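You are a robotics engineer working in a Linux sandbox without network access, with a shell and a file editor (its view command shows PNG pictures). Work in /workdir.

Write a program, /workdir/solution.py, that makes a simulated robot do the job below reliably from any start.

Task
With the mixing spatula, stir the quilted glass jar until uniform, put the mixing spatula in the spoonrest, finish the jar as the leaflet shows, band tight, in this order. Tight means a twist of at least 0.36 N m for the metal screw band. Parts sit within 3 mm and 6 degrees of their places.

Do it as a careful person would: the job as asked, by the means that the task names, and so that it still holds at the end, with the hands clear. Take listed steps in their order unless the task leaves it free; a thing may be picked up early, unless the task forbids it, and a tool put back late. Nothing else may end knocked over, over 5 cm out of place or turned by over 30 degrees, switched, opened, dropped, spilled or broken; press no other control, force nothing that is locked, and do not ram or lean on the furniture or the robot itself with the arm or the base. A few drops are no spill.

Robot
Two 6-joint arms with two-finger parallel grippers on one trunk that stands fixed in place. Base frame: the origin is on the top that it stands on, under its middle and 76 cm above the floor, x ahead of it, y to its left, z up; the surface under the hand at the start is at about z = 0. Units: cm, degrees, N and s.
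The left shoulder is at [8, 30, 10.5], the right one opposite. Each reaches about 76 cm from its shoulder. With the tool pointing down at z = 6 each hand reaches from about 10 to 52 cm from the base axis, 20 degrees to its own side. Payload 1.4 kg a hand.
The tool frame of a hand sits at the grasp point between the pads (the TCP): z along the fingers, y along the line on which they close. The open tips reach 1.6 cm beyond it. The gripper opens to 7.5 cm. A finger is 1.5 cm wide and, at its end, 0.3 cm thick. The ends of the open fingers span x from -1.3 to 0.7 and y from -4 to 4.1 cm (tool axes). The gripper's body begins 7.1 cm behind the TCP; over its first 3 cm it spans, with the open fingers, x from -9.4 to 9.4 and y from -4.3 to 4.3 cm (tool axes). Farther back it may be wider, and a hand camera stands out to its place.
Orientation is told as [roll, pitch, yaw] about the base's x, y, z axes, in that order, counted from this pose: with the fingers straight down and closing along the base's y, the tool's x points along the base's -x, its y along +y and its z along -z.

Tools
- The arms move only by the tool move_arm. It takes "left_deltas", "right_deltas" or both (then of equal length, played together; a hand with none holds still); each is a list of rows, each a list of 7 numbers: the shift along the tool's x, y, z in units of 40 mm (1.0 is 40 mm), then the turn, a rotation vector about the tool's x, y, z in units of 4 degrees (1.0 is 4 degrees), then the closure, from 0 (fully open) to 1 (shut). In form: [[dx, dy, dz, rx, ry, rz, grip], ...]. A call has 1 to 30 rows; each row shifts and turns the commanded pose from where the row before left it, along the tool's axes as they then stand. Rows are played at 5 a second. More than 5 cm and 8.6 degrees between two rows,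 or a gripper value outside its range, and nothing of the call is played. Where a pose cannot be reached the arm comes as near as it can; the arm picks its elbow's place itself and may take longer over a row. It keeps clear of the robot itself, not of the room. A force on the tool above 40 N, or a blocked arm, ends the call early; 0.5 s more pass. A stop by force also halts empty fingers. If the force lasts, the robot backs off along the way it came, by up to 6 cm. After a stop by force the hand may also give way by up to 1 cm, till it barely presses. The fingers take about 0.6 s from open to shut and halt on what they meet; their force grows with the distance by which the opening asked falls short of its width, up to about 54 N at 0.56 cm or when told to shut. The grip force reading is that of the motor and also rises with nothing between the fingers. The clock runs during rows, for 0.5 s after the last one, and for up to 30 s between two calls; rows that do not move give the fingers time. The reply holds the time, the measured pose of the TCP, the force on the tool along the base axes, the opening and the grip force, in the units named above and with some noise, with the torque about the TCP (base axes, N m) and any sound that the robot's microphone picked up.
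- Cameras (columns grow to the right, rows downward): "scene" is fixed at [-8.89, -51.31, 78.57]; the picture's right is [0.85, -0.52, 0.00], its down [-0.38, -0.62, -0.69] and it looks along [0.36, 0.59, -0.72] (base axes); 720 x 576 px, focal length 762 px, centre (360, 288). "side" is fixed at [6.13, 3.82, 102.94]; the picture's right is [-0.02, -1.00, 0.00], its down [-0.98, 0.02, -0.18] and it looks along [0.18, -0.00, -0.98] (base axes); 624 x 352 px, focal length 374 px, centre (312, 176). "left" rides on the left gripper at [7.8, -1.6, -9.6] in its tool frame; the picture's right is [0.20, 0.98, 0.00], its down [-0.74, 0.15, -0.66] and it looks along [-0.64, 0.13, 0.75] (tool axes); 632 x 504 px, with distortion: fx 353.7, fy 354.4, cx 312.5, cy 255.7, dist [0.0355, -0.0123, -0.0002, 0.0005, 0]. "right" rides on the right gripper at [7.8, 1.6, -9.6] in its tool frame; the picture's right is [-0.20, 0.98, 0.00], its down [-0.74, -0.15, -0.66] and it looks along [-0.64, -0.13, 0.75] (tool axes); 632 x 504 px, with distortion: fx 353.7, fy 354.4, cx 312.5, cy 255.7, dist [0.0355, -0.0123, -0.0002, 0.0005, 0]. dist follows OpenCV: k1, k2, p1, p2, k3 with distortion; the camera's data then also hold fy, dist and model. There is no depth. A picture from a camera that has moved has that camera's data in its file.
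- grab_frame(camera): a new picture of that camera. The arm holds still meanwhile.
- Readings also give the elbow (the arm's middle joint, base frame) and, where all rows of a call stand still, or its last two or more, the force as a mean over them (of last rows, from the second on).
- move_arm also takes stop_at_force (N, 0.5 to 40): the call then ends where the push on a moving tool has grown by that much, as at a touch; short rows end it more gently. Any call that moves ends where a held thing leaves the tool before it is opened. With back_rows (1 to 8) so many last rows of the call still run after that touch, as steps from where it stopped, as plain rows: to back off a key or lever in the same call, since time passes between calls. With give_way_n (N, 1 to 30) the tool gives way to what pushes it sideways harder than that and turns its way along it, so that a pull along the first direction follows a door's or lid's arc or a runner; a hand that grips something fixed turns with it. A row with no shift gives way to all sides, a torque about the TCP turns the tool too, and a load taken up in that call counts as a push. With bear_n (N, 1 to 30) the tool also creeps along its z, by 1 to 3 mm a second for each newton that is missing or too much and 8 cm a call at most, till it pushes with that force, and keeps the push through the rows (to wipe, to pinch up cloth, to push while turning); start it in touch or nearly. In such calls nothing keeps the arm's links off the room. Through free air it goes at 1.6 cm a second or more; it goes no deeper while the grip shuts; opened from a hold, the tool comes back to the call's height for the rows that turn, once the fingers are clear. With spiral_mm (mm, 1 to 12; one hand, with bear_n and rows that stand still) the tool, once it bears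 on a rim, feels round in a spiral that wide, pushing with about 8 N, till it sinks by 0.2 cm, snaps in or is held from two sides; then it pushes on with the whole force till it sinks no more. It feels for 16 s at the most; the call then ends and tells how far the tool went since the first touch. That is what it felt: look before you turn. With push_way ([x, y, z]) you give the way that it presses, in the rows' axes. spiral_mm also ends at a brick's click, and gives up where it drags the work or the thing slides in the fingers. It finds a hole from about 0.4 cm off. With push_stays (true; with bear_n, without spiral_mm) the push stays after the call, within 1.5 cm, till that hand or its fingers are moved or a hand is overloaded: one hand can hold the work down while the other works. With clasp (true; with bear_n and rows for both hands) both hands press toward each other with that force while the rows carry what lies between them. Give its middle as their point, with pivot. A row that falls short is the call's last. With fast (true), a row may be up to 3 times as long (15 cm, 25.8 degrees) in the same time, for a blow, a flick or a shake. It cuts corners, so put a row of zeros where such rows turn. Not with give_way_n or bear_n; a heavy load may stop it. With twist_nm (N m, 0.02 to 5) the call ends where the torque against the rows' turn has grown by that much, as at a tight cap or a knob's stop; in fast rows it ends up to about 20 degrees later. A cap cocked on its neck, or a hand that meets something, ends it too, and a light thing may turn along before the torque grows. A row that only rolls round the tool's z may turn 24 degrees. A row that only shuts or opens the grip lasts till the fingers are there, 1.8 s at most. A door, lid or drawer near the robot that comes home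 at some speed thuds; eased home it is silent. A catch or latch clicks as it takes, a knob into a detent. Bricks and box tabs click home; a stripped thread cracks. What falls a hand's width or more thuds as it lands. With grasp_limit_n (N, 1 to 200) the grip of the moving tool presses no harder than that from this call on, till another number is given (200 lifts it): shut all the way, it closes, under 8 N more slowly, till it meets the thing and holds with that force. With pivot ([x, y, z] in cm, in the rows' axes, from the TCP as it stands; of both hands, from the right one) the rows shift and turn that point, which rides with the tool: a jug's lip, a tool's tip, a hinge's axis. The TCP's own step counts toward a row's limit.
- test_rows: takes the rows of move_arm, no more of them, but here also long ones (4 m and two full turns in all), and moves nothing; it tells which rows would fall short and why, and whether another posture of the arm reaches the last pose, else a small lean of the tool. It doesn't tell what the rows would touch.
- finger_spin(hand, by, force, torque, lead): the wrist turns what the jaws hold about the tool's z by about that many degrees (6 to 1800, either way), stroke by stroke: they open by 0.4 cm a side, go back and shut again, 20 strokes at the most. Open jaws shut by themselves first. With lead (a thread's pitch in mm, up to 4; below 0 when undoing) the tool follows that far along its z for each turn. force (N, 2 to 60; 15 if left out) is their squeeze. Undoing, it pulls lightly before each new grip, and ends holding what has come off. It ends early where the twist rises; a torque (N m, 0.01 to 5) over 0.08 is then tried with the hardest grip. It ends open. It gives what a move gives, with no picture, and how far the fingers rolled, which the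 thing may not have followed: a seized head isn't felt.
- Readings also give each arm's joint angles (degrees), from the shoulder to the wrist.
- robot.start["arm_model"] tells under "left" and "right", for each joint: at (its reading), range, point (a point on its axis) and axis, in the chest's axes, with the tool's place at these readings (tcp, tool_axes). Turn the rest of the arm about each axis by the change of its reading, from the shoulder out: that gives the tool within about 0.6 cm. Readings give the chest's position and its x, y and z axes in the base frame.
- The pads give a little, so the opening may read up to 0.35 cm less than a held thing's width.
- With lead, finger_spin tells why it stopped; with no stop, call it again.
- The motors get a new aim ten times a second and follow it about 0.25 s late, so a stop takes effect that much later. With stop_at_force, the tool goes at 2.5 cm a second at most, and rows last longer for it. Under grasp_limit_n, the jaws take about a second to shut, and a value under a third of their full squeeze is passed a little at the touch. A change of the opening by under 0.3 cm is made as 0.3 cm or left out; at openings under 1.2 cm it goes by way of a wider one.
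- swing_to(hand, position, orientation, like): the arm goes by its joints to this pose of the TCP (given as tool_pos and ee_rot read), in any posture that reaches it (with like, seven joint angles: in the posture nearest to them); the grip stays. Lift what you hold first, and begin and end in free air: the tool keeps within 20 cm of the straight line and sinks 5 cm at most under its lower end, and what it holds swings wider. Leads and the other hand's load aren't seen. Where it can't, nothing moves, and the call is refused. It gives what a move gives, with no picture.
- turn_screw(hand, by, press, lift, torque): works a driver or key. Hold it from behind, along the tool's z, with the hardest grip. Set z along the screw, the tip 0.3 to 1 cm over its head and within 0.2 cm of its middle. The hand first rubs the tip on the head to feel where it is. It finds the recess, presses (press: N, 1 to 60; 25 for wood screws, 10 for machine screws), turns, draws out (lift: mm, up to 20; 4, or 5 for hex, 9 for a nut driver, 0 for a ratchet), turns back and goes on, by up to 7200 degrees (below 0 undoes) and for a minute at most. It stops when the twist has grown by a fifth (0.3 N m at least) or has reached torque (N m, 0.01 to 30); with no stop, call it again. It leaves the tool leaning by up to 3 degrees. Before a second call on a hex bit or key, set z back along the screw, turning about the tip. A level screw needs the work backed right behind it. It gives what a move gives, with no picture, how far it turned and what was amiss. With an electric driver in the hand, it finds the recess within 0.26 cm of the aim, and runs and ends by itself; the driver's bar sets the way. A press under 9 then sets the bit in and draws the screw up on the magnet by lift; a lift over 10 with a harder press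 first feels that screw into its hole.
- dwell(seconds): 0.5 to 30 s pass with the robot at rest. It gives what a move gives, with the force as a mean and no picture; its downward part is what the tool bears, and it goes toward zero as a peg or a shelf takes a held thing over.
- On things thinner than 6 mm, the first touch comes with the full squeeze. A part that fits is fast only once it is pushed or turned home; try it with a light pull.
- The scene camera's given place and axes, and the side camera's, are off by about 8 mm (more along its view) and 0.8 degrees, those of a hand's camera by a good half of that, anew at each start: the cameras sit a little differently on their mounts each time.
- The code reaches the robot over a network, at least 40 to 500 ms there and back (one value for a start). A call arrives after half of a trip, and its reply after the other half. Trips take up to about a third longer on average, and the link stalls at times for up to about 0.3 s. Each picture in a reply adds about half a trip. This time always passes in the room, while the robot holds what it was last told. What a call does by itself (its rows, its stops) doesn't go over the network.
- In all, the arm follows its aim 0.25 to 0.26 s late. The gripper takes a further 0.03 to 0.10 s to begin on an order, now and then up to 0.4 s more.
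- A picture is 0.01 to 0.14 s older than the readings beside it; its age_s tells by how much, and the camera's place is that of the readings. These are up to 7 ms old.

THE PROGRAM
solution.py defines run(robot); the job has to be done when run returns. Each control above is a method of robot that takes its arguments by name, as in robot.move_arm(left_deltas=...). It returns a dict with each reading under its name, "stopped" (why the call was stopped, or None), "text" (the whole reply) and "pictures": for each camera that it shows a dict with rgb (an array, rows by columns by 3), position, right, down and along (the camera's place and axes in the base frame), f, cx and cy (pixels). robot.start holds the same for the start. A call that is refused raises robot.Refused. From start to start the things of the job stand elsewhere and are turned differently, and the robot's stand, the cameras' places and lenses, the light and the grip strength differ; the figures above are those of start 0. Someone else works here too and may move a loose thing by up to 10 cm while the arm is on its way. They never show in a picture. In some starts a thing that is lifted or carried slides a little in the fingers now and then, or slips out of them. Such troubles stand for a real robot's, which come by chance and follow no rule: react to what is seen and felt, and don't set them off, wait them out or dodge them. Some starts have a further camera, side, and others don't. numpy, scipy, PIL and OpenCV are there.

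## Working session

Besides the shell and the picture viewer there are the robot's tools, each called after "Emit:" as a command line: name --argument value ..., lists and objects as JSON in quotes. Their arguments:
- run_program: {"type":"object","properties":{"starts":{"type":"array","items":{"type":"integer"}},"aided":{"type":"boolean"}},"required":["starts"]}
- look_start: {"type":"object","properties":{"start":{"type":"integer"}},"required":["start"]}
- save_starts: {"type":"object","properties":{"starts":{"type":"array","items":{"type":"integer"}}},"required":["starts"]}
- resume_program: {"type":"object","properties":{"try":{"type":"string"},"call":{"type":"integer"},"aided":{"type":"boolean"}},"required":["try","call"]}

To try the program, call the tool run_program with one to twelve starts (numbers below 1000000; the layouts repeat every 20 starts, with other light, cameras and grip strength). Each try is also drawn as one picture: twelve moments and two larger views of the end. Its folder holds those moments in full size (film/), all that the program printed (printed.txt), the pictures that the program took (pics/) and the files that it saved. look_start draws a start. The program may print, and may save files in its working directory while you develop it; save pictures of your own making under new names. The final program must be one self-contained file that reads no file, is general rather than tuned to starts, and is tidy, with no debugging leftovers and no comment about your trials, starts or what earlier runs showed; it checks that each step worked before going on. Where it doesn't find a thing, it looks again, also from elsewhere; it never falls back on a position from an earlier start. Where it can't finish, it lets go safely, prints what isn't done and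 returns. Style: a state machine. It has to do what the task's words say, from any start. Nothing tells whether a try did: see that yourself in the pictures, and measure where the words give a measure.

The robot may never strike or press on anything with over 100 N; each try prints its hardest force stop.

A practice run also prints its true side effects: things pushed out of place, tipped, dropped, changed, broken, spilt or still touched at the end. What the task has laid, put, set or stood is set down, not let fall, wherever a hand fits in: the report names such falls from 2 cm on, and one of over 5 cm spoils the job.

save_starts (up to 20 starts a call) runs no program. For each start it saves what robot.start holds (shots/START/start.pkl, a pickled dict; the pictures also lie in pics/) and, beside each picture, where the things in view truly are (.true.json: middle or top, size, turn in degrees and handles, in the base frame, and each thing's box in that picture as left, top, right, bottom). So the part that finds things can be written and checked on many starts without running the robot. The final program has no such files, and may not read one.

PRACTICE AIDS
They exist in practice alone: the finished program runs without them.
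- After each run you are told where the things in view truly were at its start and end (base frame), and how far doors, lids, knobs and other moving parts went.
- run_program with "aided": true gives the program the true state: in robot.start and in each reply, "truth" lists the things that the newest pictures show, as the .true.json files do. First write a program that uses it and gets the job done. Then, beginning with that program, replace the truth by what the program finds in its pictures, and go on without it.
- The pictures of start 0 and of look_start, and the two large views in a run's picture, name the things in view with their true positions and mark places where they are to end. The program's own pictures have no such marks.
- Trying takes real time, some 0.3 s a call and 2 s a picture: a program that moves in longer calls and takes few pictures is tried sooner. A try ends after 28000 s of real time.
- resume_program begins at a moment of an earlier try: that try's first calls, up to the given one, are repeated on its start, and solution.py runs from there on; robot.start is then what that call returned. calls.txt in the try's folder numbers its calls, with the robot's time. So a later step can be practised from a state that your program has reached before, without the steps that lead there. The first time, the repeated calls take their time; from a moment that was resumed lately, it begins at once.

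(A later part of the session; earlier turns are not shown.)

Emit:
run_program --starts '[1,2,3,4,5,9,14,16,26,57,81,75]' --aided true

```text
start 1: the program ran to its end; ended at 321 s after 168 calls; force stops 0; side effects: none; picture: runs/069_start1/film.png
truly, at the start (base frame, cm): mixing spatula middle [25.9, -13.3, 0.3], turned -12.0 degrees; quilted glass jar middle [31.1, 5.1, 5.1], turned -90.0 degrees; spoonrest inside top [42.0, -7.5, 0.4], turned -90.0 degrees; flat metal lid middle [21.4, 16.1, 2.1], turned -90.0 degrees; round scrub label middle [43.2, 30.9, 3.9], turned -91.0 degrees; jar collar middle [41.8, 12.6, 1.7], turned -91.0 degrees; small wooden scoop middle [46.4, 24.5, 4.5], turned -91.0 degrees; essential oil vial middle [46.3, 19.0, 3.6], turned -91.0 degrees; metal screw band middle [28.5, 24.9, 0.8], turned -60.0 degrees; jar finishing board middle [42.7, 20.0, 2.0], turned -91.0 degrees; lid middle [33.5, 41.5, 7.5], turned -80.0 degrees; vanilla cap middle [26.0, 34.5, 9.8], turned -78.0 degrees; medium measuring spoon middle [30.9, -25.0, 0.6], turned 7.0 degrees; small measuring spoon middle [29.1, -29.9, 0.5], turned -2.0 degrees; lavender oil bottle middle [33.5, 41.5, 4.0], turned -80.0 degrees; vanilla extract bottle middle [26.0, 34.5, 5.1], turned -78.0 degrees
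truly, at the end (base frame, cm): mixing spatula middle [33.4, 5.1, 9.9], turned 177.0 degrees; quilted glass jar middle [31.1, 5.1, 5.1], turned -90.0 degrees; spoonrest inside top [42.0, -7.5, 0.4], turned -90.0 degrees; flat metal lid middle [21.4, 16.1, 2.1], turned -90.0 degrees; round scrub label middle [43.2, 30.9, 3.9], turned -91.0 degrees; jar collar middle [41.8, 12.6, 1.7], turned -91.0 degrees; small wooden scoop middle [46.4, 24.5, 4.5], turned -91.0 degrees; essential oil vial middle [46.3, 19.0, 3.6], turned -91.0 degrees; metal screw band middle [28.5, 24.9, 0.8], turned -60.0 degrees; vanilla cap middle [26.0, 34.5, 9.8], turned -78.0 degrees; vanilla extract bottle middle [26.0, 34.5, 5.1], turned -78.0 degrees; lid middle [33.5, 41.5, 7.5], turned -80.0 degrees; small measuring spoon middle [29.1, -29.9, 0.5], turned -2.0 degrees; medium measuring spoon middle [30.9, -25.0, 0.6], turned 7.0 degrees; lavender oil bottle middle [33.5, 41.5, 4.0], turned -80.0 degrees; lid middle [30.0, 48.5, 7.5], turned -105.0 degrees
truly, parts that move: kitchen scale tare button slides from 0 (shut) to 2 (open) mm: -0 at the start, -0 to -0 on the way, -0 at the end
! stir 90  dropped on purpose
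! take the spatula 102  the right hand cannot reach [35.3 -1.5 14.7]
! take the spatula 112  the right hand cannot reach [35.6 -1.3 15.8]
! take the spatula 122  the right hand cannot reach [36.3 -1.1 15.1]
! take the spatula 132  the right hand cannot reach [36.4 -0.5 14.2]
! take the spatula 142  the right hand cannot reach [36.3 -0.8 14.8]
! take the spatula 152  the right hand cannot reach [36.3 -0.7 15. ]
! take the spatula 162  the right hand cannot reach [36.4 -0.8 14.8]
Not done: take the spatula; stir; lay the spatula in the spoonrest; take the lid; lay the lid on; centre the lid; take the band; start the band; tighten the band; take the label; stick the label on; smooth the label; take the collar; fit the collar; seat the collar; take the scoop; stand the scoop in its ear; take the vial; stand the vial in its ear

start 2: the program ran to its end; ended at 330 s after 169 calls; force stops 0; side effects: none; picture: runs/069_start2/film.png
truly, at the start (base frame, cm): mixing spatula middle [17.6, -14.3, 0.3], turned -10.0 degrees; quilted glass jar middle [31.1, 5.1, 5.1], turned -90.0 degrees; spoonrest inside top [42.0, -7.5, 0.4], turned -90.0 degrees; flat metal lid middle [20.5, 13.7, 2.1], turned -82.0 degrees; round scrub label middle [43.4, 30.4, 3.9], turned -90.0 degrees; jar collar middle [42.2, 12.1, 1.7], turned -90.0 degrees; small wooden scoop middle [46.6, 24.0, 4.5], turned -90.0 degrees; essential oil vial middle [46.6, 18.5, 3.6], turned -90.0 degrees; metal screw band middle [28.5, 24.9, 0.8], turned -60.0 degrees; jar finishing board middle [43.0, 19.5, 2.0], turned -90.0 degrees; lid middle [33.5, 41.5, 7.5], turned -80.0 degrees; vanilla cap middle [26.0, 34.5, 9.8], turned -78.0 degrees; medium measuring spoon middle [30.9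, -25.0, 0.6], turned 7.0 degrees; small measuring spoon middle [29.1, -29.9, 0.5], turned -2.0 degrees; lavender oil bottle middle [33.5, 41.5, 4.0], turned -80.0 degrees; vanilla extract bottle middle [26.0, 34.5, 5.1], turned -78.0 degrees
truly, at the end (base frame, cm): mixing spatula middle [32.3, 2.7, 10.2], turned 118.0 degrees; quilted glass jar middle [31.1, 5.1, 5.1], turned -90.0 degrees; spoonrest inside top [42.0, -7.5, 0.4], turned -90.0 degrees; flat metal lid middle [20.5, 13.7, 2.1], turned -82.0 degrees; round scrub label middle [43.4, 30.4, 3.9], turned -90.0 degrees; jar collar middle [42.2, 12.1, 1.7], turned -90.0 degrees; small wooden scoop middle [46.6, 24.0, 4.5], turned -90.0 degrees; essential oil vial middle [46.6, 18.5, 3.6], turned -90.0 degrees; metal screw band middle [28.5, 24.9, 0.8], turned -60.0 degrees; vanilla cap middle [26.0, 34.5, 9.8], turned -78.0 degrees; vanilla extract bottle middle [26.0, 34.5, 5.1], turned -78.0 degrees; lid middle [33.5, 41.5, 7.5], turned -80.0 degrees; small measuring spoon middle [29.1, -29.9, 0.5], turned -2.0 degrees; medium measuring spoon middle [30.9, -25.0, 0.6], turned 7.0 degrees; lavender oil bottle middle [33.5, 41.5, 4.0], turned -80.0 degrees; lid middle [30.0, 48.5, 7.5], turned -105.0 degrees
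! stir 90  dropped on purpose
! take the spatula 103  the right hand cannot reach [34.9 -3.7 15.7]
! take the spatula 113  the right hand cannot reach [34.9 -3.7 15.7]
! take the spatula 123  the right hand cannot reach [34.9 -3.6 15.7]
! take the spatula 133  the right hand cannot reach [34.9 -3.7 15.7]
! take the spatula 143  the right hand cannot reach [35.  -3.4 16.6]
! take the spatula 153  the right hand cannot reach [34.9 -3.7 15.7]
! take the spatula 163  the right hand cannot reach [34.9 -3.6 15.7]
Not done: take the spatula; stir; lay the spatula in the spoonrest; take the lid; lay the lid on; centre the lid; take the band; start the band; tighten the band; take the label; stick the label on; smooth the label; take the collar; fit the collar; seat the collar; take the scoop; stand the scoop in its ear; take the vial; stand the vial in its ear

start 3: the program ran to its end; ended at 324 s after 188 calls; force stops 0; side effects: none; picture: runs/069_start3/film.png
truly, at the start (base frame, cm): mixing spatula middle [28.2, -18.2, 0.3], turned 1.0 degrees; quilted glass jar middle [31.1, 5.1, 5.1], turned -90.0 degrees; spoonrest inside top [42.0, -7.5, 0.4], turned -90.0 degrees; flat metal lid middle [22.7, 14.5, 2.1], turned -71.0 degrees; round scrub label middle [43.4, 30.4, 3.9], turned -90.0 degrees; jar collar middle [42.2, 12.1, 1.7], turned -90.0 degrees; small wooden scoop middle [46.6, 24.0, 4.5], turned -90.0 degrees; essential oil vial middle [46.6, 18.5, 3.6], turned -90.0 degrees; metal screw band middle [28.5, 24.9, 0.8], turned -60.0 degrees; jar finishing board middle [43.0, 19.5, 2.0], turned -90.0 degrees; lid middle [33.5, 41.5, 7.5], turned -80.0 degrees; vanilla cap middle [26.0, 34.5, 9.8], turned -78.0 degrees; medium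 measuring spoon middle [30.9, -25.0, 0.6], turned 7.0 degrees; small measuring spoon middle [29.1, -29.9, 0.5], turned -2.0 degrees; lavender oil bottle middle [33.5, 41.5, 4.0], turned -80.0 degrees; vanilla extract bottle middle [26.0, 34.5, 5.1], turned -78.0 degrees
truly, at the end (base frame, cm): mixing spatula middle [32.5, 2.5, 10.9], turned 142.0 degrees; quilted glass jar middle [31.1, 5.1, 5.1], turned -90.0 degrees; spoonrest inside top [42.0, -7.5, 0.4], turned -90.0 degrees; flat metal lid middle [22.7, 14.5, 2.1], turned -71.0 degrees; round scrub label middle [43.4, 30.4, 3.9], turned -90.0 degrees; jar collar middle [42.2, 12.1, 1.7], turned -90.0 degrees; small wooden scoop middle [46.6, 24.0, 4.5], turned -90.0 degrees; essential oil vial middle [46.6, 18.5, 3.6], turned -90.0 degrees; metal screw band middle [28.5, 24.9, 0.8], turned -60.0 degrees; vanilla cap middle [26.0, 34.5, 9.8], turned -78.0 degrees; vanilla extract bottle middle [26.0, 34.5, 5.1], turned -78.0 degrees; lid middle [33.5, 41.5, 7.5], turned -80.0 degrees; small measuring spoon middle [29.1, -29.9, 0.5], turned -2.0 degrees; medium measuring spoon middle [30.9, -25.0, 0.6], turned 7.0 degrees; lavender oil bottle middle [33.5, 41.5, 4.0], turned -80.0 degrees; lid middle [30.0, 48.5, 7.5], turned -105.0 degrees
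truly, parts that move: kitchen scale tare button slides from 0 (shut) to 2 (open) mm: -0 at the start, -0 to -0 on the way, -0 at the end
! take the spatula 68  the spatula is no longer where it was
! stir 119  dropped on purpose
! take the spatula 132  the right hand cannot reach [34.3 -5.2 15.2]
! take the spatula 142  the right hand cannot reach [34.4 -5.  14.6]
! take the spatula 152  the right hand cannot reach [34.3 -4.9 15.7]
! take the spatula 162  the right hand cannot reach [34.9 -4.9 14.6]
! take the spatula 172  the right hand cannot reach [34.7 -4.9 15.1]
! take the spatula 182  the right hand cannot reach [34.9 -5.  14.6]
Not done: take the spatula; stir; lay the spatula in the spoonrest; take the lid; lay the lid on; centre the lid; take the band; start the band; tighten the band; take the label; stick the label on; smooth the label; take the collar; fit the collar; seat the collar; take the scoop; stand the scoop in its ear; take the vial; stand the vial in its ear

start 4: the program ran to its end; ended at 590 s after 317 calls; force stops 0; side effects: none; picture: runs/069_start4/film.png
truly, at the start (base frame, cm): mixing spatula middle [27.0, -16.6, 0.3], turned -18.0 degrees; quilted glass jar middle [31.1, 5.1, 5.1], turned -90.0 degrees; spoonrest inside top [42.0, -7.5, 0.4], turned -90.0 degrees; flat metal lid middle [21.3, 15.0, 2.1], turned -87.0 degrees; round scrub label middle [43.4, 30.4, 3.9], turned -90.0 degrees; jar collar middle [42.2, 12.1, 1.7], turned -90.0 degrees; small wooden scoop middle [46.6, 24.0, 4.5], turned -90.0 degrees; essential oil vial middle [46.6, 18.5, 3.6], turned -90.0 degrees; metal screw band middle [28.5, 24.9, 0.8], turned -60.0 degrees; jar finishing board middle [43.0, 19.5, 2.0], turned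 -90.0 degrees; lid middle [33.5, 41.5, 7.5], turned -80.0 degrees; vanilla cap middle [26.0, 34.5, 9.8], turned -78.0 degrees; medium measuring spoon middle [30.9, -25.0, 0.6], turned 7.0 degrees; small measuring spoon middle [29.1, -29.9, 0.5], turned -2.0 degrees; lavender oil bottle middle [33.5, 41.5, 4.0], turned -80.0 degrees; vanilla extract bottle middle [26.0, 34.5, 5.1], turned -78.0 degrees
truly, at the end (base frame, cm): mixing spatula middle [41.9, -6.9, 0.7], turned 91.0 degrees; quilted glass jar middle [31.3, 4.9, 5.1], turned -90.0 degrees; spoonrest inside top [42.0, -7.5, 0.4], turned -90.0 degrees; flat metal lid middle [21.3, 15.0, 2.1], turned -87.0 degrees; round scrub label middle [43.4, 30.4, 3.9], turned -90.0 degrees; jar collar middle [42.2, 12.1, 1.7], turned -90.0 degrees; small wooden scoop middle [46.6, 24.0, 4.5], turned -90.0 degrees; essential oil vial middle [46.6, 18.5, 3.6], turned -90.0 degrees; metal screw band middle [28.5, 24.9, 0.8], turned -60.0 degrees; spoonrest middle [42.0, -7.5, 0.6], turned -90.0 degrees; vanilla cap middle [26.0, 34.5, 9.8], turned -78.0 degrees; large measuring spoon middle [31.5, -4.2, 0.9], turned 20.0 degrees; vanilla extract bottle middle [26.0, 34.5, 5.1], turned -78.0 degrees; ramekin middle [51.5, -23.0, 2.3], turned -90.0 degrees; lid middle [33.5, 41.5, 7.5], turned -80.0 degrees; medium measuring spoon middle [30.9, -25.0, 0.6], turned 7.0 degrees
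truly, parts that move: kitchen scale tare button slides from 0 (shut) to 2 (open) mm: -0 at the start, -0 to -0 on the way, -0 at the end
! stir 90  dropped on purpose
! stir 111  the spatula does not lie in the hand as it should
! stir 152  dropped on purpose
! stir 173  the spatula does not lie in the hand as it should
! take the spatula 189  the spatula is no longer where it was
! stir 239  dropped on purpose
! take the spatula 254  the fingers missed the spatula
! take the spatula 267  the fingers missed the spatula
until 317

start 5: the program ran to its end; ended at 1317 s after 566 calls; force stops 0; side effects: none; picture: runs/069_start5/film.png
truly, at the start (base frame, cm): mixing spatula middle [17.8, -17.6, 0.3], turned -2.0 degrees; quilted glass jar middle [31.1, 5.1, 5.1], turned -90.0 degrees; spoonrest inside top [42.0, -7.5, 0.4], turned -90.0 degrees; flat metal lid middle [24.4, 15.5, 2.1], turned -77.0 degrees; round scrub label middle [43.4, 30.4, 3.9], turned -90.0 degrees; jar collar middle [42.2, 12.1, 1.7], turned -90.0 degrees; small wooden scoop middle [46.6, 24.0, 4.5], turned -90.0 degrees; essential oil vial middle [46.6, 18.5, 3.6], turned -90.0 degrees; metal screw band middle [28.5, 24.9, 0.8], turned -60.0 degrees; jar finishing board middle [43.0, 19.5, 2.0], turned -90.0 degrees; lid middle [33.5, 41.5, 7.5], turned -80.0 degrees; vanilla cap middle [26.0, 34.5, 9.8], turned -78.0 degrees; medium measuring spoon middle [30.9, -25.0, 0.6], turned 7.0 degrees; small measuring spoon middle [29.1, -29.9, 0.5], turned -2.0 degrees; lavender oil bottle middle [33.5, 41.5, 4.0], turned -80.0 degrees; vanilla extract bottle middle [26.0, 34.5, 5.1], turned -78.0 degrees
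truly, at the end (base frame, cm): mixing spatula middle [41.6, -7.8, 0.7], turned 90.0 degrees; quilted glass jar middle [31.4, 5.5, 5.1], turned -93.0 degrees; spoonrest inside top [42.0, -7.5, 0.4], turned -90.0 degrees; flat metal lid middle [31.4, 5.5, 10.2], turned -73.0 degrees; round scrub label middle [31.5, 5.4, 10.4], turned -91.0 degrees; jar collar middle [31.4, 5.4, 10.0], turned -92.0 degrees; small wooden scoop middle [31.3, 0.5, 10.2], turned -92.0 degrees; essential oil vial middle [31.5, 10.2, 9.8], turned -90.0 degrees; metal screw band middle [31.4, 5.5, 9.7], turned 105.0 degrees; vanilla cap middle [26.0, 34.5, 9.8], turned -78.0 degrees; vanilla extract bottle middle [26.0, 34.5, 5.1], turned -78.0 degrees; lid middle [33.5, 41.5, 7.5], turned -80.0 degrees; small measuring spoon middle [29.1, -29.9, 0.5], turned -2.0 degrees; medium measuring spoon middle [30.9, -25.0, 0.6], turned 7.0 degrees; lavender oil bottle middle [33.5, 41.5, 4.0], turned -80.0 degrees; lid middle [30.0, 48.5, 7.5], turned -105.0 degrees
truly, parts that move: kitchen scale tare button slides from 0 (shut) to 2 (open) mm: -0 at the start, -0 to -0 on the way, -0 at the end
The jar is finished.

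start 9: the program ran to its end; ended at 1067 s after 507 calls; force stops 0; side effects: none; picture: runs/069_start9/film.png
truly, at the start (base frame, cm): mixing spatula middle [25.7, -17.6, 0.3], turned -17.0 degrees; quilted glass jar middle [31.1, 5.1, 5.1], turned -90.0 degrees; spoonrest inside top [42.0, -7.5, 0.4], turned -90.0 degrees; flat metal lid middle [21.8, 13.7, 2.1], turned -98.0 degrees; round scrub label middle [43.2, 30.0, 3.9], turned -90.0 degrees; jar collar middle [42.0, 11.7, 1.7], turned -90.0 degrees; small wooden scoop middle [46.4, 23.6, 4.5], turned -90.0 degrees; essential oil vial middle [46.4, 18.1, 3.6], turned -90.0 degrees; metal screw band middle [28.5, 24.9, 0.8], turned -60.0 degrees; jar finishing board middle [42.8, 19.1, 2.0], turned -90.0 degrees; lid middle [33.5, 41.5, 7.5], turned -80.0 degrees; vanilla cap middle [26.0, 34.5, 9.8], turned -78.0 degrees; medium measuring spoon middle [30.9, -25.0, 0.6], turned 7.0 degrees; small measuring spoon middle [29.1, -29.9, 0.5], turned -2.0 degrees; lavender oil bottle middle [33.5, 41.5, 4.0], turned -80.0 degrees; vanilla extract bottle middle [26.0, 34.5, 5.1], turned -78.0 degrees
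truly, at the end (base frame, cm): mixing spatula middle [41.9, -7.2, 0.7], turned 92.0 degrees; quilted glass jar middle [31.2, 5.5, 5.1], turned -90.0 degrees; spoonrest inside top [42.0, -7.5, 0.4], turned -90.0 degrees; flat metal lid middle [31.2, 5.4, 10.2], turned 8.0 degrees; round scrub label middle [31.2, 5.5, 10.4], turned -88.0 degrees; jar collar middle [42.0, 11.7, 1.7], turned -91.0 degrees; small wooden scoop middle [46.5, 23.5, 4.5], turned -91.0 degrees; essential oil vial middle [46.5, 18.0, 3.6], turned -91.0 degrees; metal screw band middle [31.2, 5.5, 9.7], turned -48.0 degrees; vanilla cap middle [26.0, 34.5, 9.8], turned -78.0 degrees; vanilla extract bottle middle [26.0, 34.5, 5.1], turned -78.0 degrees; lid middle [33.5, 41.5, 7.5], turned -80.0 degrees; small measuring spoon middle [29.1, -29.9, 0.5], turned -2.0 degrees; medium measuring spoon middle [30.9, -25.0, 0.6], turned 7.0 degrees; lavender oil bottle middle [33.5, 41.5, 4.0], turned -80.0 degrees; lid middle [30.0, 48.5, 7.5], turned -105.0 degrees
truly, parts that move: kitchen scale tare button slides from 0 (shut) to 2 (open) mm: -0 at the start, -0 to -0 on the way, -0 at the end
! take the lid 178  the fingers missed the lid
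! smooth the label 404  the label is no longer where it was
! smooth the label 436  the label is no longer where it was
! smooth the label 468  the label is no longer where it was
! smooth the label 500  the label is no longer where it was
Not done: smooth the label; take the collar; fit the collar; seat the collar; take the scoop; stand the scoop in its ear; take the vial; stand the vial in its ear

start 14: the program ran to its end; ended at 1096 s after 541 calls; force stops 0; side effects: none; picture: runs/069_start14/film.png
truly, at the start (base frame, cm): mixing spatula middle [14.2, -15.1, 0.3], turned 22.0 degrees; quilted glass jar middle [31.1, 5.1, 5.1], turned -90.0 degrees; spoonrest inside top [42.0, -7.5, 0.4], turned -90.0 degrees; flat metal lid middle [20.1, 19.4, 2.1], turned -91.0 degrees; round scrub label middle [43.4, 30.4, 3.9], turned -90.0 degrees; jar collar middle [42.2, 12.1, 1.7], turned -90.0 degrees; small wooden scoop middle [46.6, 24.0, 4.5], turned -90.0 degrees; essential oil vial middle [46.6, 18.5, 3.6], turned -90.0 degrees; metal screw band middle [28.5, 24.9, 0.8], turned -60.0 degrees; jar finishing board middle [43.0, 19.5, 2.0], turned -90.0 degrees; lid middle [33.5, 41.5, 7.5], turned -80.0 degrees; vanilla cap middle [26.0, 34.5, 9.8], turned -78.0 degrees; medium measuring spoon middle [30.9, -25.0, 0.6], turned 7.0 degrees; small measuring spoon middle [29.1, -29.9, 0.5], turned -2.0 degrees; lavender oil bottle middle [33.5, 41.5, 4.0], turned -80.0 degrees; vanilla extract bottle middle [26.0, 34.5, 5.1], turned -78.0 degrees
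truly, at the end (base frame, cm): mixing spatula middle [42.0, -8.3, 0.7], turned 91.0 degrees; quilted glass jar middle [31.3, 5.5, 5.1], turned -90.0 degrees; spoonrest inside top [42.0, -7.5, 0.4], turned -90.0 degrees; flat metal lid middle [31.3, 5.5, 10.2], turned -98.0 degrees; round scrub label middle [31.3, 5.4, 10.4], turned -90.0 degrees; jar collar middle [31.3, 5.4, 10.0], turned -90.0 degrees; small wooden scoop middle [31.3, 0.6, 10.1], turned -90.0 degrees; essential oil vial middle [31.3, 10.3, 9.8], turned -89.0 degrees; metal screw band middle [31.3, 5.5, 9.7], turned 20.0 degrees; vanilla cap middle [26.0, 34.5, 9.8], turned -78.0 degrees; vanilla extract bottle middle [26.0, 34.5, 5.1], turned -78.0 degrees; lid middle [33.5, 41.5, 7.5], turned -80.0 degrees; small measuring spoon middle [29.1, -29.9, 0.5], turned -2.0 degrees; medium measuring spoon middle [30.9, -25.0, 0.6], turned 7.0 degrees; lavender oil bottle middle [33.5, 41.5, 4.0], turned -80.0 degrees; lid middle [30.0, 48.5, 7.5], turned -105.0 degrees
The jar is finished.

start 16: the program ran to its end; ended at 1006 s after 486 calls; force stops 0; side effects: none; picture: runs/069_start16/film.png
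truly, at the start (base frame, cm): mixing spatula middle [21.4, -16.1, 0.3], turned 4.0 degrees; quilted glass jar middle [31.1, 5.1, 5.1], turned -90.0 degrees; spoonrest inside top [42.0, -7.5, 0.4], turned -90.0 degrees; flat metal lid middle [23.2, 14.7, 2.1], turned -66.0 degrees; round scrub label middle [43.4, 30.4, 3.9], turned -90.0 degrees; jar collar middle [42.2, 12.1, 1.7], turned -90.0 degrees; small wooden scoop middle [46.6, 24.0, 4.5], turned -90.0 degrees; essential oil vial middle [46.6, 18.5, 3.6], turned -90.0 degrees; metal screw band middle [28.5, 24.9, 0.8], turned -60.0 degrees; jar finishing board middle [43.0, 19.5, 2.0], turned -90.0 degrees; lid middle [33.5, 41.5, 7.5], turned -80.0 degrees; vanilla cap middle [26.0, 34.5, 9.8], turned -78.0 degrees; medium measuring spoon middle [30.9, -25.0, 0.6], turned 7.0 degrees; small measuring spoon middle [29.1, -29.9, 0.5], turned -2.0 degrees; lavender oil bottle middle [33.5, 41.5, 4.0], turned -80.0 degrees; vanilla extract bottle middle [26.0, 34.5, 5.1], turned -78.0 degrees
truly, at the end (base frame, cm): mixing spatula middle [41.9, -6.4, 0.7], turned 91.0 degrees; quilted glass jar middle [31.6, 5.6, 5.1], turned -89.0 degrees; spoonrest inside top [42.0, -7.5, 0.4], turned -90.0 degrees; flat metal lid middle [31.6, 5.5, 10.2], turned -65.0 degrees; round scrub label middle [31.6, 5.6, 10.4], turned -93.0 degrees; jar collar middle [31.6, 5.5, 10.0], turned -92.0 degrees; small wooden scoop middle [31.4, 0.6, 10.1], turned -92.0 degrees; essential oil vial middle [31.7, 10.3, 9.8], turned -92.0 degrees; metal screw band middle [31.6, 5.6, 9.7], turned 15.0 degrees; vanilla cap middle [26.0, 34.5, 9.8], turned -78.0 degrees; vanilla extract bottle middle [26.0, 34.5, 5.1], turned -78.0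 degrees; lid middle [33.5, 41.5, 7.5], turned -80.0 degrees; small measuring spoon middle [29.1, -29.9, 0.5], turned -2.0 degrees; medium measuring spoon middle [30.9, -25.0, 0.6], turned 7.0 degrees; lavender oil bottle middle [33.5, 41.5, 4.0], turned -80.0 degrees; lid middle [30.0, 48.5, 7.5], turned -105.0 degrees
truly, parts that move: kitchen scale tare button slides from 0 (shut) to 2 (open) mm: -0 at the start, -0 to -0 on the way, -0 at the end
The jar is finished.

start 26: the program ran to its end; ended at 1010 s after 496 calls; force stops 0; side effects: none; picture: runs/069_start26/film.png
truly, at the start (base frame, cm): mixing spatula middle [26.5, -16.3, 0.3], turned -25.0 degrees; quilted glass jar middle [31.1, 5.1, 5.1], turned -90.0 degrees; spoonrest inside top [42.0, -7.5, 0.4], turned -90.0 degrees; flat metal lid middle [23.9, 15.5, 2.1], turned -83.0 degrees; round scrub label middle [43.4, 30.4, 3.9], turned -90.0 degrees; jar collar middle [42.2, 12.1, 1.7], turned -90.0 degrees; small wooden scoop middle [46.6, 24.0, 4.5], turned -90.0 degrees; essential oil vial middle [46.6, 18.5, 3.6], turned -90.0 degrees; metal screw band middle [28.5, 24.9, 0.8], turned -60.0 degrees; jar finishing board middle [43.0, 19.5, 2.0], turned -90.0 degrees; lid middle [33.5, 41.5, 7.5], turned -80.0 degrees; vanilla cap middle [26.0, 34.5, 9.8], turned -78.0 degrees; medium measuring spoon middle [30.9, -25.0, 0.6], turned 7.0 degrees; small measuring spoon middle [29.1, -29.9, 0.5], turned -2.0 degrees; lavender oil bottle middle [33.5, 41.5, 4.0], turned -80.0 degrees; vanilla extract bottle middle [26.0, 34.5, 5.1], turned -78.0 degrees
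truly, at the end (base frame, cm): mixing spatula middle [42.0, -7.9, 0.7], turned 92.0 degrees; quilted glass jar middle [31.2, 5.3, 5.1], turned -92.0 degrees; spoonrest inside top [42.0, -7.5, 0.4], turned -90.0 degrees; flat metal lid middle [31.3, 5.3, 10.2], turned 26.0 degrees; round scrub label middle [31.3, 5.3, 10.4], turned -94.0 degrees; jar collar middle [31.2, 5.2, 10.0], turned -91.0 degrees; small wooden scoop middle [31.2, 0.3, 10.2], turned -91.0 degrees; essential oil vial middle [31.3, 10.0, 9.8], turned -89.0 degrees; metal screw band middle [31.2, 5.3, 9.7], turned -8.0 degrees; vanilla cap middle [26.0, 34.5, 9.8], turned -78.0 degrees; vanilla extract bottle middle [26.0, 34.5, 5.1], turned -78.0 degrees; lid middle [33.5, 41.5, 7.5], turned -80.0 degrees; small measuring spoon middle [29.1, -29.9, 0.5], turned -2.0 degrees; medium measuring spoon middle [30.9, -25.0, 0.6], turned 7.0 degrees; lavender oil bottle middle [33.5, 41.5, 4.0], turned -80.0 degrees; lid middle [30.0, 48.5, 7.5], turned -105.0 degrees
truly, parts that move: kitchen scale tare button slides from 0 (shut) to 2 (open) mm: -0 at the start, -0 to -0 on the way, -0 at the end
The jar is finished.

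start 57: the program ran to its end; ended at 1259 s after 580 calls; force stops 0; side effects: none; picture: runs/069_start57/film.png
truly, at the start (base frame, cm): mixing spatula middle [18.4, -19.3, 0.3], turned 0.0 degrees; quilted glass jar middle [31.1, 5.1, 5.1], turned -90.0 degrees; spoonrest inside top [42.0, -7.5, 0.4], turned -90.0 degrees; flat metal lid middle [22.0, 14.5, 2.1], turned -95.0 degrees; round scrub label middle [43.4, 30.4, 3.9], turned -90.0 degrees; jar collar middle [42.2, 12.1, 1.7], turned -90.0 degrees; small wooden scoop middle [46.6, 24.0, 4.5], turned -90.0 degrees; essential oil vial middle [46.6, 18.5, 3.6], turned -90.0 degrees; metal screw band middle [28.5, 24.9, 0.8], turned -60.0 degrees; jar finishing board middle [43.0, 19.5, 2.0], turned -90.0 degrees; lid middle [33.5, 41.5, 7.5], turned -80.0 degrees; vanilla cap middle [26.0, 34.5, 9.8], turned -78.0 degrees; medium measuring spoon middle [30.9, -25.0, 0.6], turned 7.0 degrees; small measuring spoon middle [29.1, -29.9, 0.5], turned -2.0 degrees; lavender oil bottle middle [33.5, 41.5, 4.0], turned -80.0 degrees; vanilla extract bottle middle [26.0, 34.5, 5.1], turned -78.0 degrees
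truly, at the end (base frame, cm): mixing spatula middle [41.9, -6.9, 0.7], turned 90.0 degrees; quilted glass jar middle [31.5, 5.5, 5.1], turned -89.0 degrees; spoonrest inside top [42.0, -7.5, 0.4], turned -90.0 degrees; flat metal lid middle [31.5, 5.5, 10.2], turned -98.0 degrees; round scrub label middle [31.4, 5.5, 10.4], turned -90.0 degrees; jar collar middle [42.2, 12.1, 1.7], turned -90.0 degrees; small wooden scoop middle [46.6, 24.0, 4.5], turned -90.0 degrees; essential oil vial middle [46.6, 18.5, 3.6], turned -90.0 degrees; metal screw band middle [31.5, 5.5, 9.7], turned 21.0 degrees; vanilla cap middle [26.0, 34.5, 9.8], turned -78.0 degrees; vanilla extract bottle middle [26.0, 34.5, 5.1], turned -78.0 degrees; lid middle [33.5, 41.5, 7.5], turned -80.0 degrees; small measuring spoon middle [29.1, -29.9, 0.5], turned -2.0 degrees; medium measuring spoon middle [30.9, -25.0, 0.6], turned 7.0 degrees; lavender oil bottle middle [33.5, 41.5, 4.0], turned -80.0 degrees; lid middle [30.0, 48.5, 7.5], turned -105.0 degrees
truly, parts that move: kitchen scale tare button slides from 0 (shut) to 2 (open) mm: -0 at the start, -0 to -0 on the way, -0 at the end
! take the spatula 85  the spatula is no longer where it was
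! take the spatula 110  the spatula is no longer where it was
! take the spatula 137  the spatula is no longer where it was
! smooth the label 477  the label is no longer where it was
! smooth the label 509  the label is no longer where it was
! smooth the label 541  the label is no longer where it was
! smooth the label 573  the label is no longer where it was
Not done: smooth the label; take the collar; fit the collar; seat the collar; take the scoop; stand the scoop in its ear; take the vial; stand the vial in its ear

start 81: the program ran to its end; ended at 1152 s after 527 calls; force stops 0; side effects: none; picture: runs/069_start81/film.png
truly, at the start (base frame, cm): mixing spatula middle [25.9, -13.3, 0.3], turned -12.0 degrees; quilted glass jar middle [31.1, 5.1, 5.1], turned -90.0 degrees; spoonrest inside top [42.0, -7.5, 0.4], turned -90.0 degrees; flat metal lid middle [21.4, 16.1, 2.1], turned -90.0 degrees; round scrub label middle [43.2, 30.9, 3.9], turned -91.0 degrees; jar collar middle [41.8, 12.6, 1.7], turned -91.0 degrees; small wooden scoop middle [46.4, 24.5, 4.5], turned -91.0 degrees; essential oil vial middle [46.3, 19.0, 3.6], turned -91.0 degrees; metal screw band middle [28.5, 24.9, 0.8], turned -60.0 degrees; jar finishing board middle [42.7, 20.0, 2.0], turned -91.0 degrees; lid middle [33.5, 41.5, 7.5], turned -80.0 degrees; vanilla cap middle [26.0, 34.5, 9.8], turned -78.0 degrees; medium measuring spoon middle [30.9, -25.0, 0.6], turned 7.0 degrees; small measuring spoon middle [29.1, -29.9, 0.5], turned -2.0 degrees; lavender oil bottle middle [33.5, 41.5, 4.0], turned -80.0 degrees; vanilla extract bottle middle [26.0, 34.5, 5.1], turned -78.0 degrees
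truly, at the end (base frame, cm): mixing spatula middle [41.6, -7.3, 0.7], turned 90.0 degrees; quilted glass jar middle [31.4, 5.3, 5.1], turned -91.0 degrees; spoonrest inside top [42.0, -7.5, 0.4], turned -90.0 degrees; flat metal lid middle [31.4, 5.4, 10.2], turned -88.0 degrees; round scrub label middle [31.4, 5.5, 10.4], turned -90.0 degrees; jar collar middle [31.4, 5.3, 10.0], turned -90.0 degrees; small wooden scoop middle [31.4, 0.5, 10.2], turned -90.0 degrees; essential oil vial middle [31.4, 10.2, 9.8], turned -90.0 degrees; metal screw band middle [31.4, 5.3, 9.7], turned 114.0 degrees; vanilla cap middle [26.0, 34.5, 9.8], turned -78.0 degrees; vanilla extract bottle middle [26.0, 34.5, 5.1], turned -78.0 degrees; lid middle [33.5, 41.5, 7.5], turned -80.0 degrees; small measuring spoon middle [29.1, -29.9, 0.5], turned -2.0 degrees; medium measuring spoon middle [30.9, -25.0, 0.6], turned 7.0 degrees; lavender oil bottle middle [33.5, 41.5, 4.0], turned -80.0 degrees; lid middle [30.0, 48.5, 7.5], turned -105.0 degrees
truly, parts that move: kitchen scale tare button slides from 0 (shut) to 2 (open) mm: -0 at the start, -0 to -0 on the way, -0 at the end
The jar is finished.

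start 75: the program ran to its end; ended at 1393 s after 552 calls; force stops 0; side effects: none; picture: runs/069_start75/film.png
truly, at the start (base frame, cm): mixing spatula middle [22.6, -16.6, 0.3], turned -19.0 degrees; quilted glass jar middle [31.1, 5.1, 5.1], turned -90.0 degrees; spoonrest inside top [42.0, -7.5, 0.4], turned -90.0 degrees; flat metal lid middle [25.3, 14.9, 2.1], turned -106.0 degrees; round scrub label middle [43.4, 30.4, 3.9], turned -90.0 degrees; jar collar middle [42.2, 12.1, 1.7], turned -90.0 degrees; small wooden scoop middle [46.6, 24.0, 4.5], turned -90.0 degrees; essential oil vial middle [46.6, 18.5, 3.6], turned -90.0 degrees; metal screw band middle [28.5, 24.9, 0.8], turned -60.0 degrees; jar finishing board middle [43.0, 19.5, 2.0], turned -90.0 degrees; lid middle [33.5, 41.5, 7.5], turned -80.0 degrees; vanilla cap middle [26.0, 34.5, 9.8], turned -78.0 degrees; medium measuring spoon middle [30.9, -25.0, 0.6], turned 7.0 degrees; small measuring spoon middle [29.1, -29.9, 0.5], turned -2.0 degrees; lavender oil bottle middle [33.5, 41.5, 4.0], turned -80.0 degrees; vanilla extract bottle middle [26.0, 34.5, 5.1], turned -78.0 degrees
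truly, at the end (base frame, cm): mixing spatula middle [41.7, -7.6, 0.7], turned 88.0 degrees; quilted glass jar middle [31.5, 5.2, 5.1], turned -94.0 degrees; spoonrest inside top [42.0, -7.5, 0.4], turned -90.0 degrees; flat metal lid middle [31.6, 5.2, 10.2], turned -120.0 degrees; round scrub label middle [31.5, 5.2, 10.4], turned -99.0 degrees; jar collar middle [31.6, 5.2, 10.0], turned -89.0 degrees; small wooden scoop middle [31.7, 0.3, 10.1], turned -89.0 degrees; essential oil vial middle [31.5, 10.0, 9.8], turned -88.0 degrees; metal screw band middle [31.5, 5.2, 9.7], turned 17.0 degrees; vanilla cap middle [26.0, 34.5, 9.8], turned -78.0 degrees; vanilla extract bottle middle [26.0, 34.5, 5.1], turned -78.0 degrees; lid middle [33.5, 41.5, 7.5], turned -80.0 degrees; small measuring spoon middle [29.1, -29.9, 0.5], turned -2.0 degrees; medium measuring spoon middle [30.9, -25.0, 0.6], turned 7.0 degrees; lavender oil bottle middle [33.5, 41.5, 4.0], turned -80.0 degrees; lid middle [30.0, 48.5, 7.5], turned -105.0 degrees
The jar is finished.
```

```bash
cd /workdir && ./build.sh; grep -h "brown_share" runs/069_start{5,9,14,16,26,57,81,75}/log.txt | sed 's/np.float64//' | awk '{printf "%s:%s ", $2,$3} END{print ""}'; for s in 9 57; do echo == $s; sed -n '/== smooth/,$p' runs/069_start$s/log.txt | cut -c1-140 | head -16; done; sed -n '/^def smooth_label/,/^def fit_collar/p' src/j_dress.py; grep -h "fit.*label *\[" runs/06[29]_start*/log.txt | grep " 10\.4\]" | grep -o "q0\.[0-9]*" | sort | tr '\n' ' '
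```

```text
1972 lines
125:((0.239), 153:((0.271), 181:((0.117), 209:((0.205), 237:((0.138), 100:((0.143), 128:((0.176), 156:((0.073), 131:((0.161), 159:((0.124), 187:((0.132), 215:((0.082), 103:((0.092), 132:((0.086), 161:((0.063), 101:((0.147), 129:((0.141), 157:((0.136), 185:((0.054), 196:((0.151), 224:((0.112), 252:((0.094), 100:((0.194), 128:((0.108), 156:((0.162), 184:((0.174), 212:((0.131), 100:((0.206), 128:((0.168), 156:((0.127), 184:((0.178), 212:((0.176), 240:((0.153), 
== 9
== smooth the label call 378 t 833.0 23:21:26
   fit 103 band  ['r404'] [30.53  5.47  8.68] y-0 t0 q0.79 d0.25 T [31.1, 5.5, 9.7] 
   fit 104 label  ['r404'] [30.54  5.62 10.11] y-0 t0 q0.51 d0.15 T [31.1, 5.5, 10.4] 
!! smooth the label 404 the label is no longer where it was
== smooth the label call 409 t 884.4 23:23:23
   fit 105 band  ['r436'] [30.53  5.48  8.74] y-0 t0 q0.73 d0.10 T [31.1, 5.5, 9.7] 
   fit 106 label  ['r436'] [30.26  5.99 10.16] y-0 t0 q0.49 d0.58 T [31.1, 5.5, 10.4] 
!! smooth the label 436 the label is no longer where it was
== smooth the label call 441 t 941.9 23:25:37
   fit 107 band  ['r468'] [30.56  5.52  8.72] y-0 t0 q0.70 d0.09 T [31.1, 5.5, 9.7] 
   fit 108 label  ['r468'] [30.24  6.02 10.15] y-0 t0 q0.48 d0.60 T [31.2, 5.6, 10.4] 
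!! smooth the label 468 the label is no longer where it was
== smooth the label call 473 t 999.8 23:27:39
   fit 109 band  ['r500'] [30.55  5.53  8.75] y-0 t0 q0.69 d0.11 T [31.2, 5.5, 9.7] 
   fit 110 label  ['r500'] [30.52  6.06 10.18] y-0 t0 q0.47 d0.54 T [31.2, 5.5, 10.4] 
!! smooth the label 500 the label is no longer where it was
== 57
== smooth the label call 451 t 1016.6 23:21:21
   fit 108 band  ['r477'] [31.47  5.64  8.52] y0 t0 q0.75 d0.13 T [31.5, 5.5, 9.7] 
   fit 109 label  ['r477'] [31.42  5.74  9.95] y0 t0 q0.52 d0.11 T [31.4, 5.5, 10.4] 
!! smooth the label 477 the label is no longer where it was
== smooth the label call 482 t 1070.4 23:23:08
   fit 110 band  ['r509'] [31.43  5.62  8.54] y0 t0 q0.69 d0.14 T [31.5, 5.5, 9.7] 
   fit 111 label  ['r509'] [30.98  6.    9.97] y0 t0 q0.51 d0.59 T [31.4, 5.5, 10.4] 
!! smooth the label 509 the label is no longer where it was
== smooth the label call 514 t 1130.2 23:24:58
   fit 112 band  ['r541'] [31.4   5.71  8.49] y0 t0 q0.69 d0.12 T [31.5, 5.5, 9.7] 
   fit 113 label  ['r541'] [30.96  6.09  9.92] y0 t0 q0.51 d0.58 T [31.4, 5.5, 10.4] 
!! smooth the label 541 the label is no longer where it was
== smooth the label call 546 t 1189.8 23:26:48
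   fit 114 band  ['r573'] [31.39  5.77  8.5 ] y0 t0 q0.69 d0.11 T [31.5, 5.5, 9.7] 
   fit 115 label  ['r573'] [30.93  6.13  9.93] y0 t0 q0.53 d0.59 T [31.4, 5.5, 10.4] 
!! smooth the label 573 the label is no longer where it was
def smooth_label(bench, thing):
    """Dab the label down, and see that it lies in the middle of the lid."""
    arm, jar = bench.left, bench.place(Jar)
    top = level(jar[:3, 3] + Label.seat * Z)
    arm.preset(0)
    for x, y in ((0.8, -0.8), (0.8, 0.8), (-1.5, 0.7), (-1.5, -0.7)):
        arm.move(label_grip(top, (x, y, 1.2), 80), label_grip(top, (x, y, 0.3), 80), speed=4)
        arm.dip(0.6)
        arm.press(6)
        let_go(arm, 0, 1.5)
    bench.park(arm)
    view = bench.right.look()
    band = bench.measure_jar([view])
    bench.places[Label] = shifted(band, (Label.seat - Band.seat) * Z)
    label = bench.measure(Label, [view], 0.3, height_doubt=0.05)
    if apart(label, band) > 0.35:
        bench.flaws.append("centre the label, which sticks off the middle")


# ---------------------------------------------------------------- collar, scoop and vial

def fit_collar(bench, thing):
q0.47 q0.48 q0.49 q0.51 q0.51 q0.51 q0.52 q0.53 q0.56 q0.68 q0.73 q0.74 q0.75 q0.75 q0.76 q0.77 q0.80 q0.80 q0.81 q0.81 q0.82 q0.83 
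```

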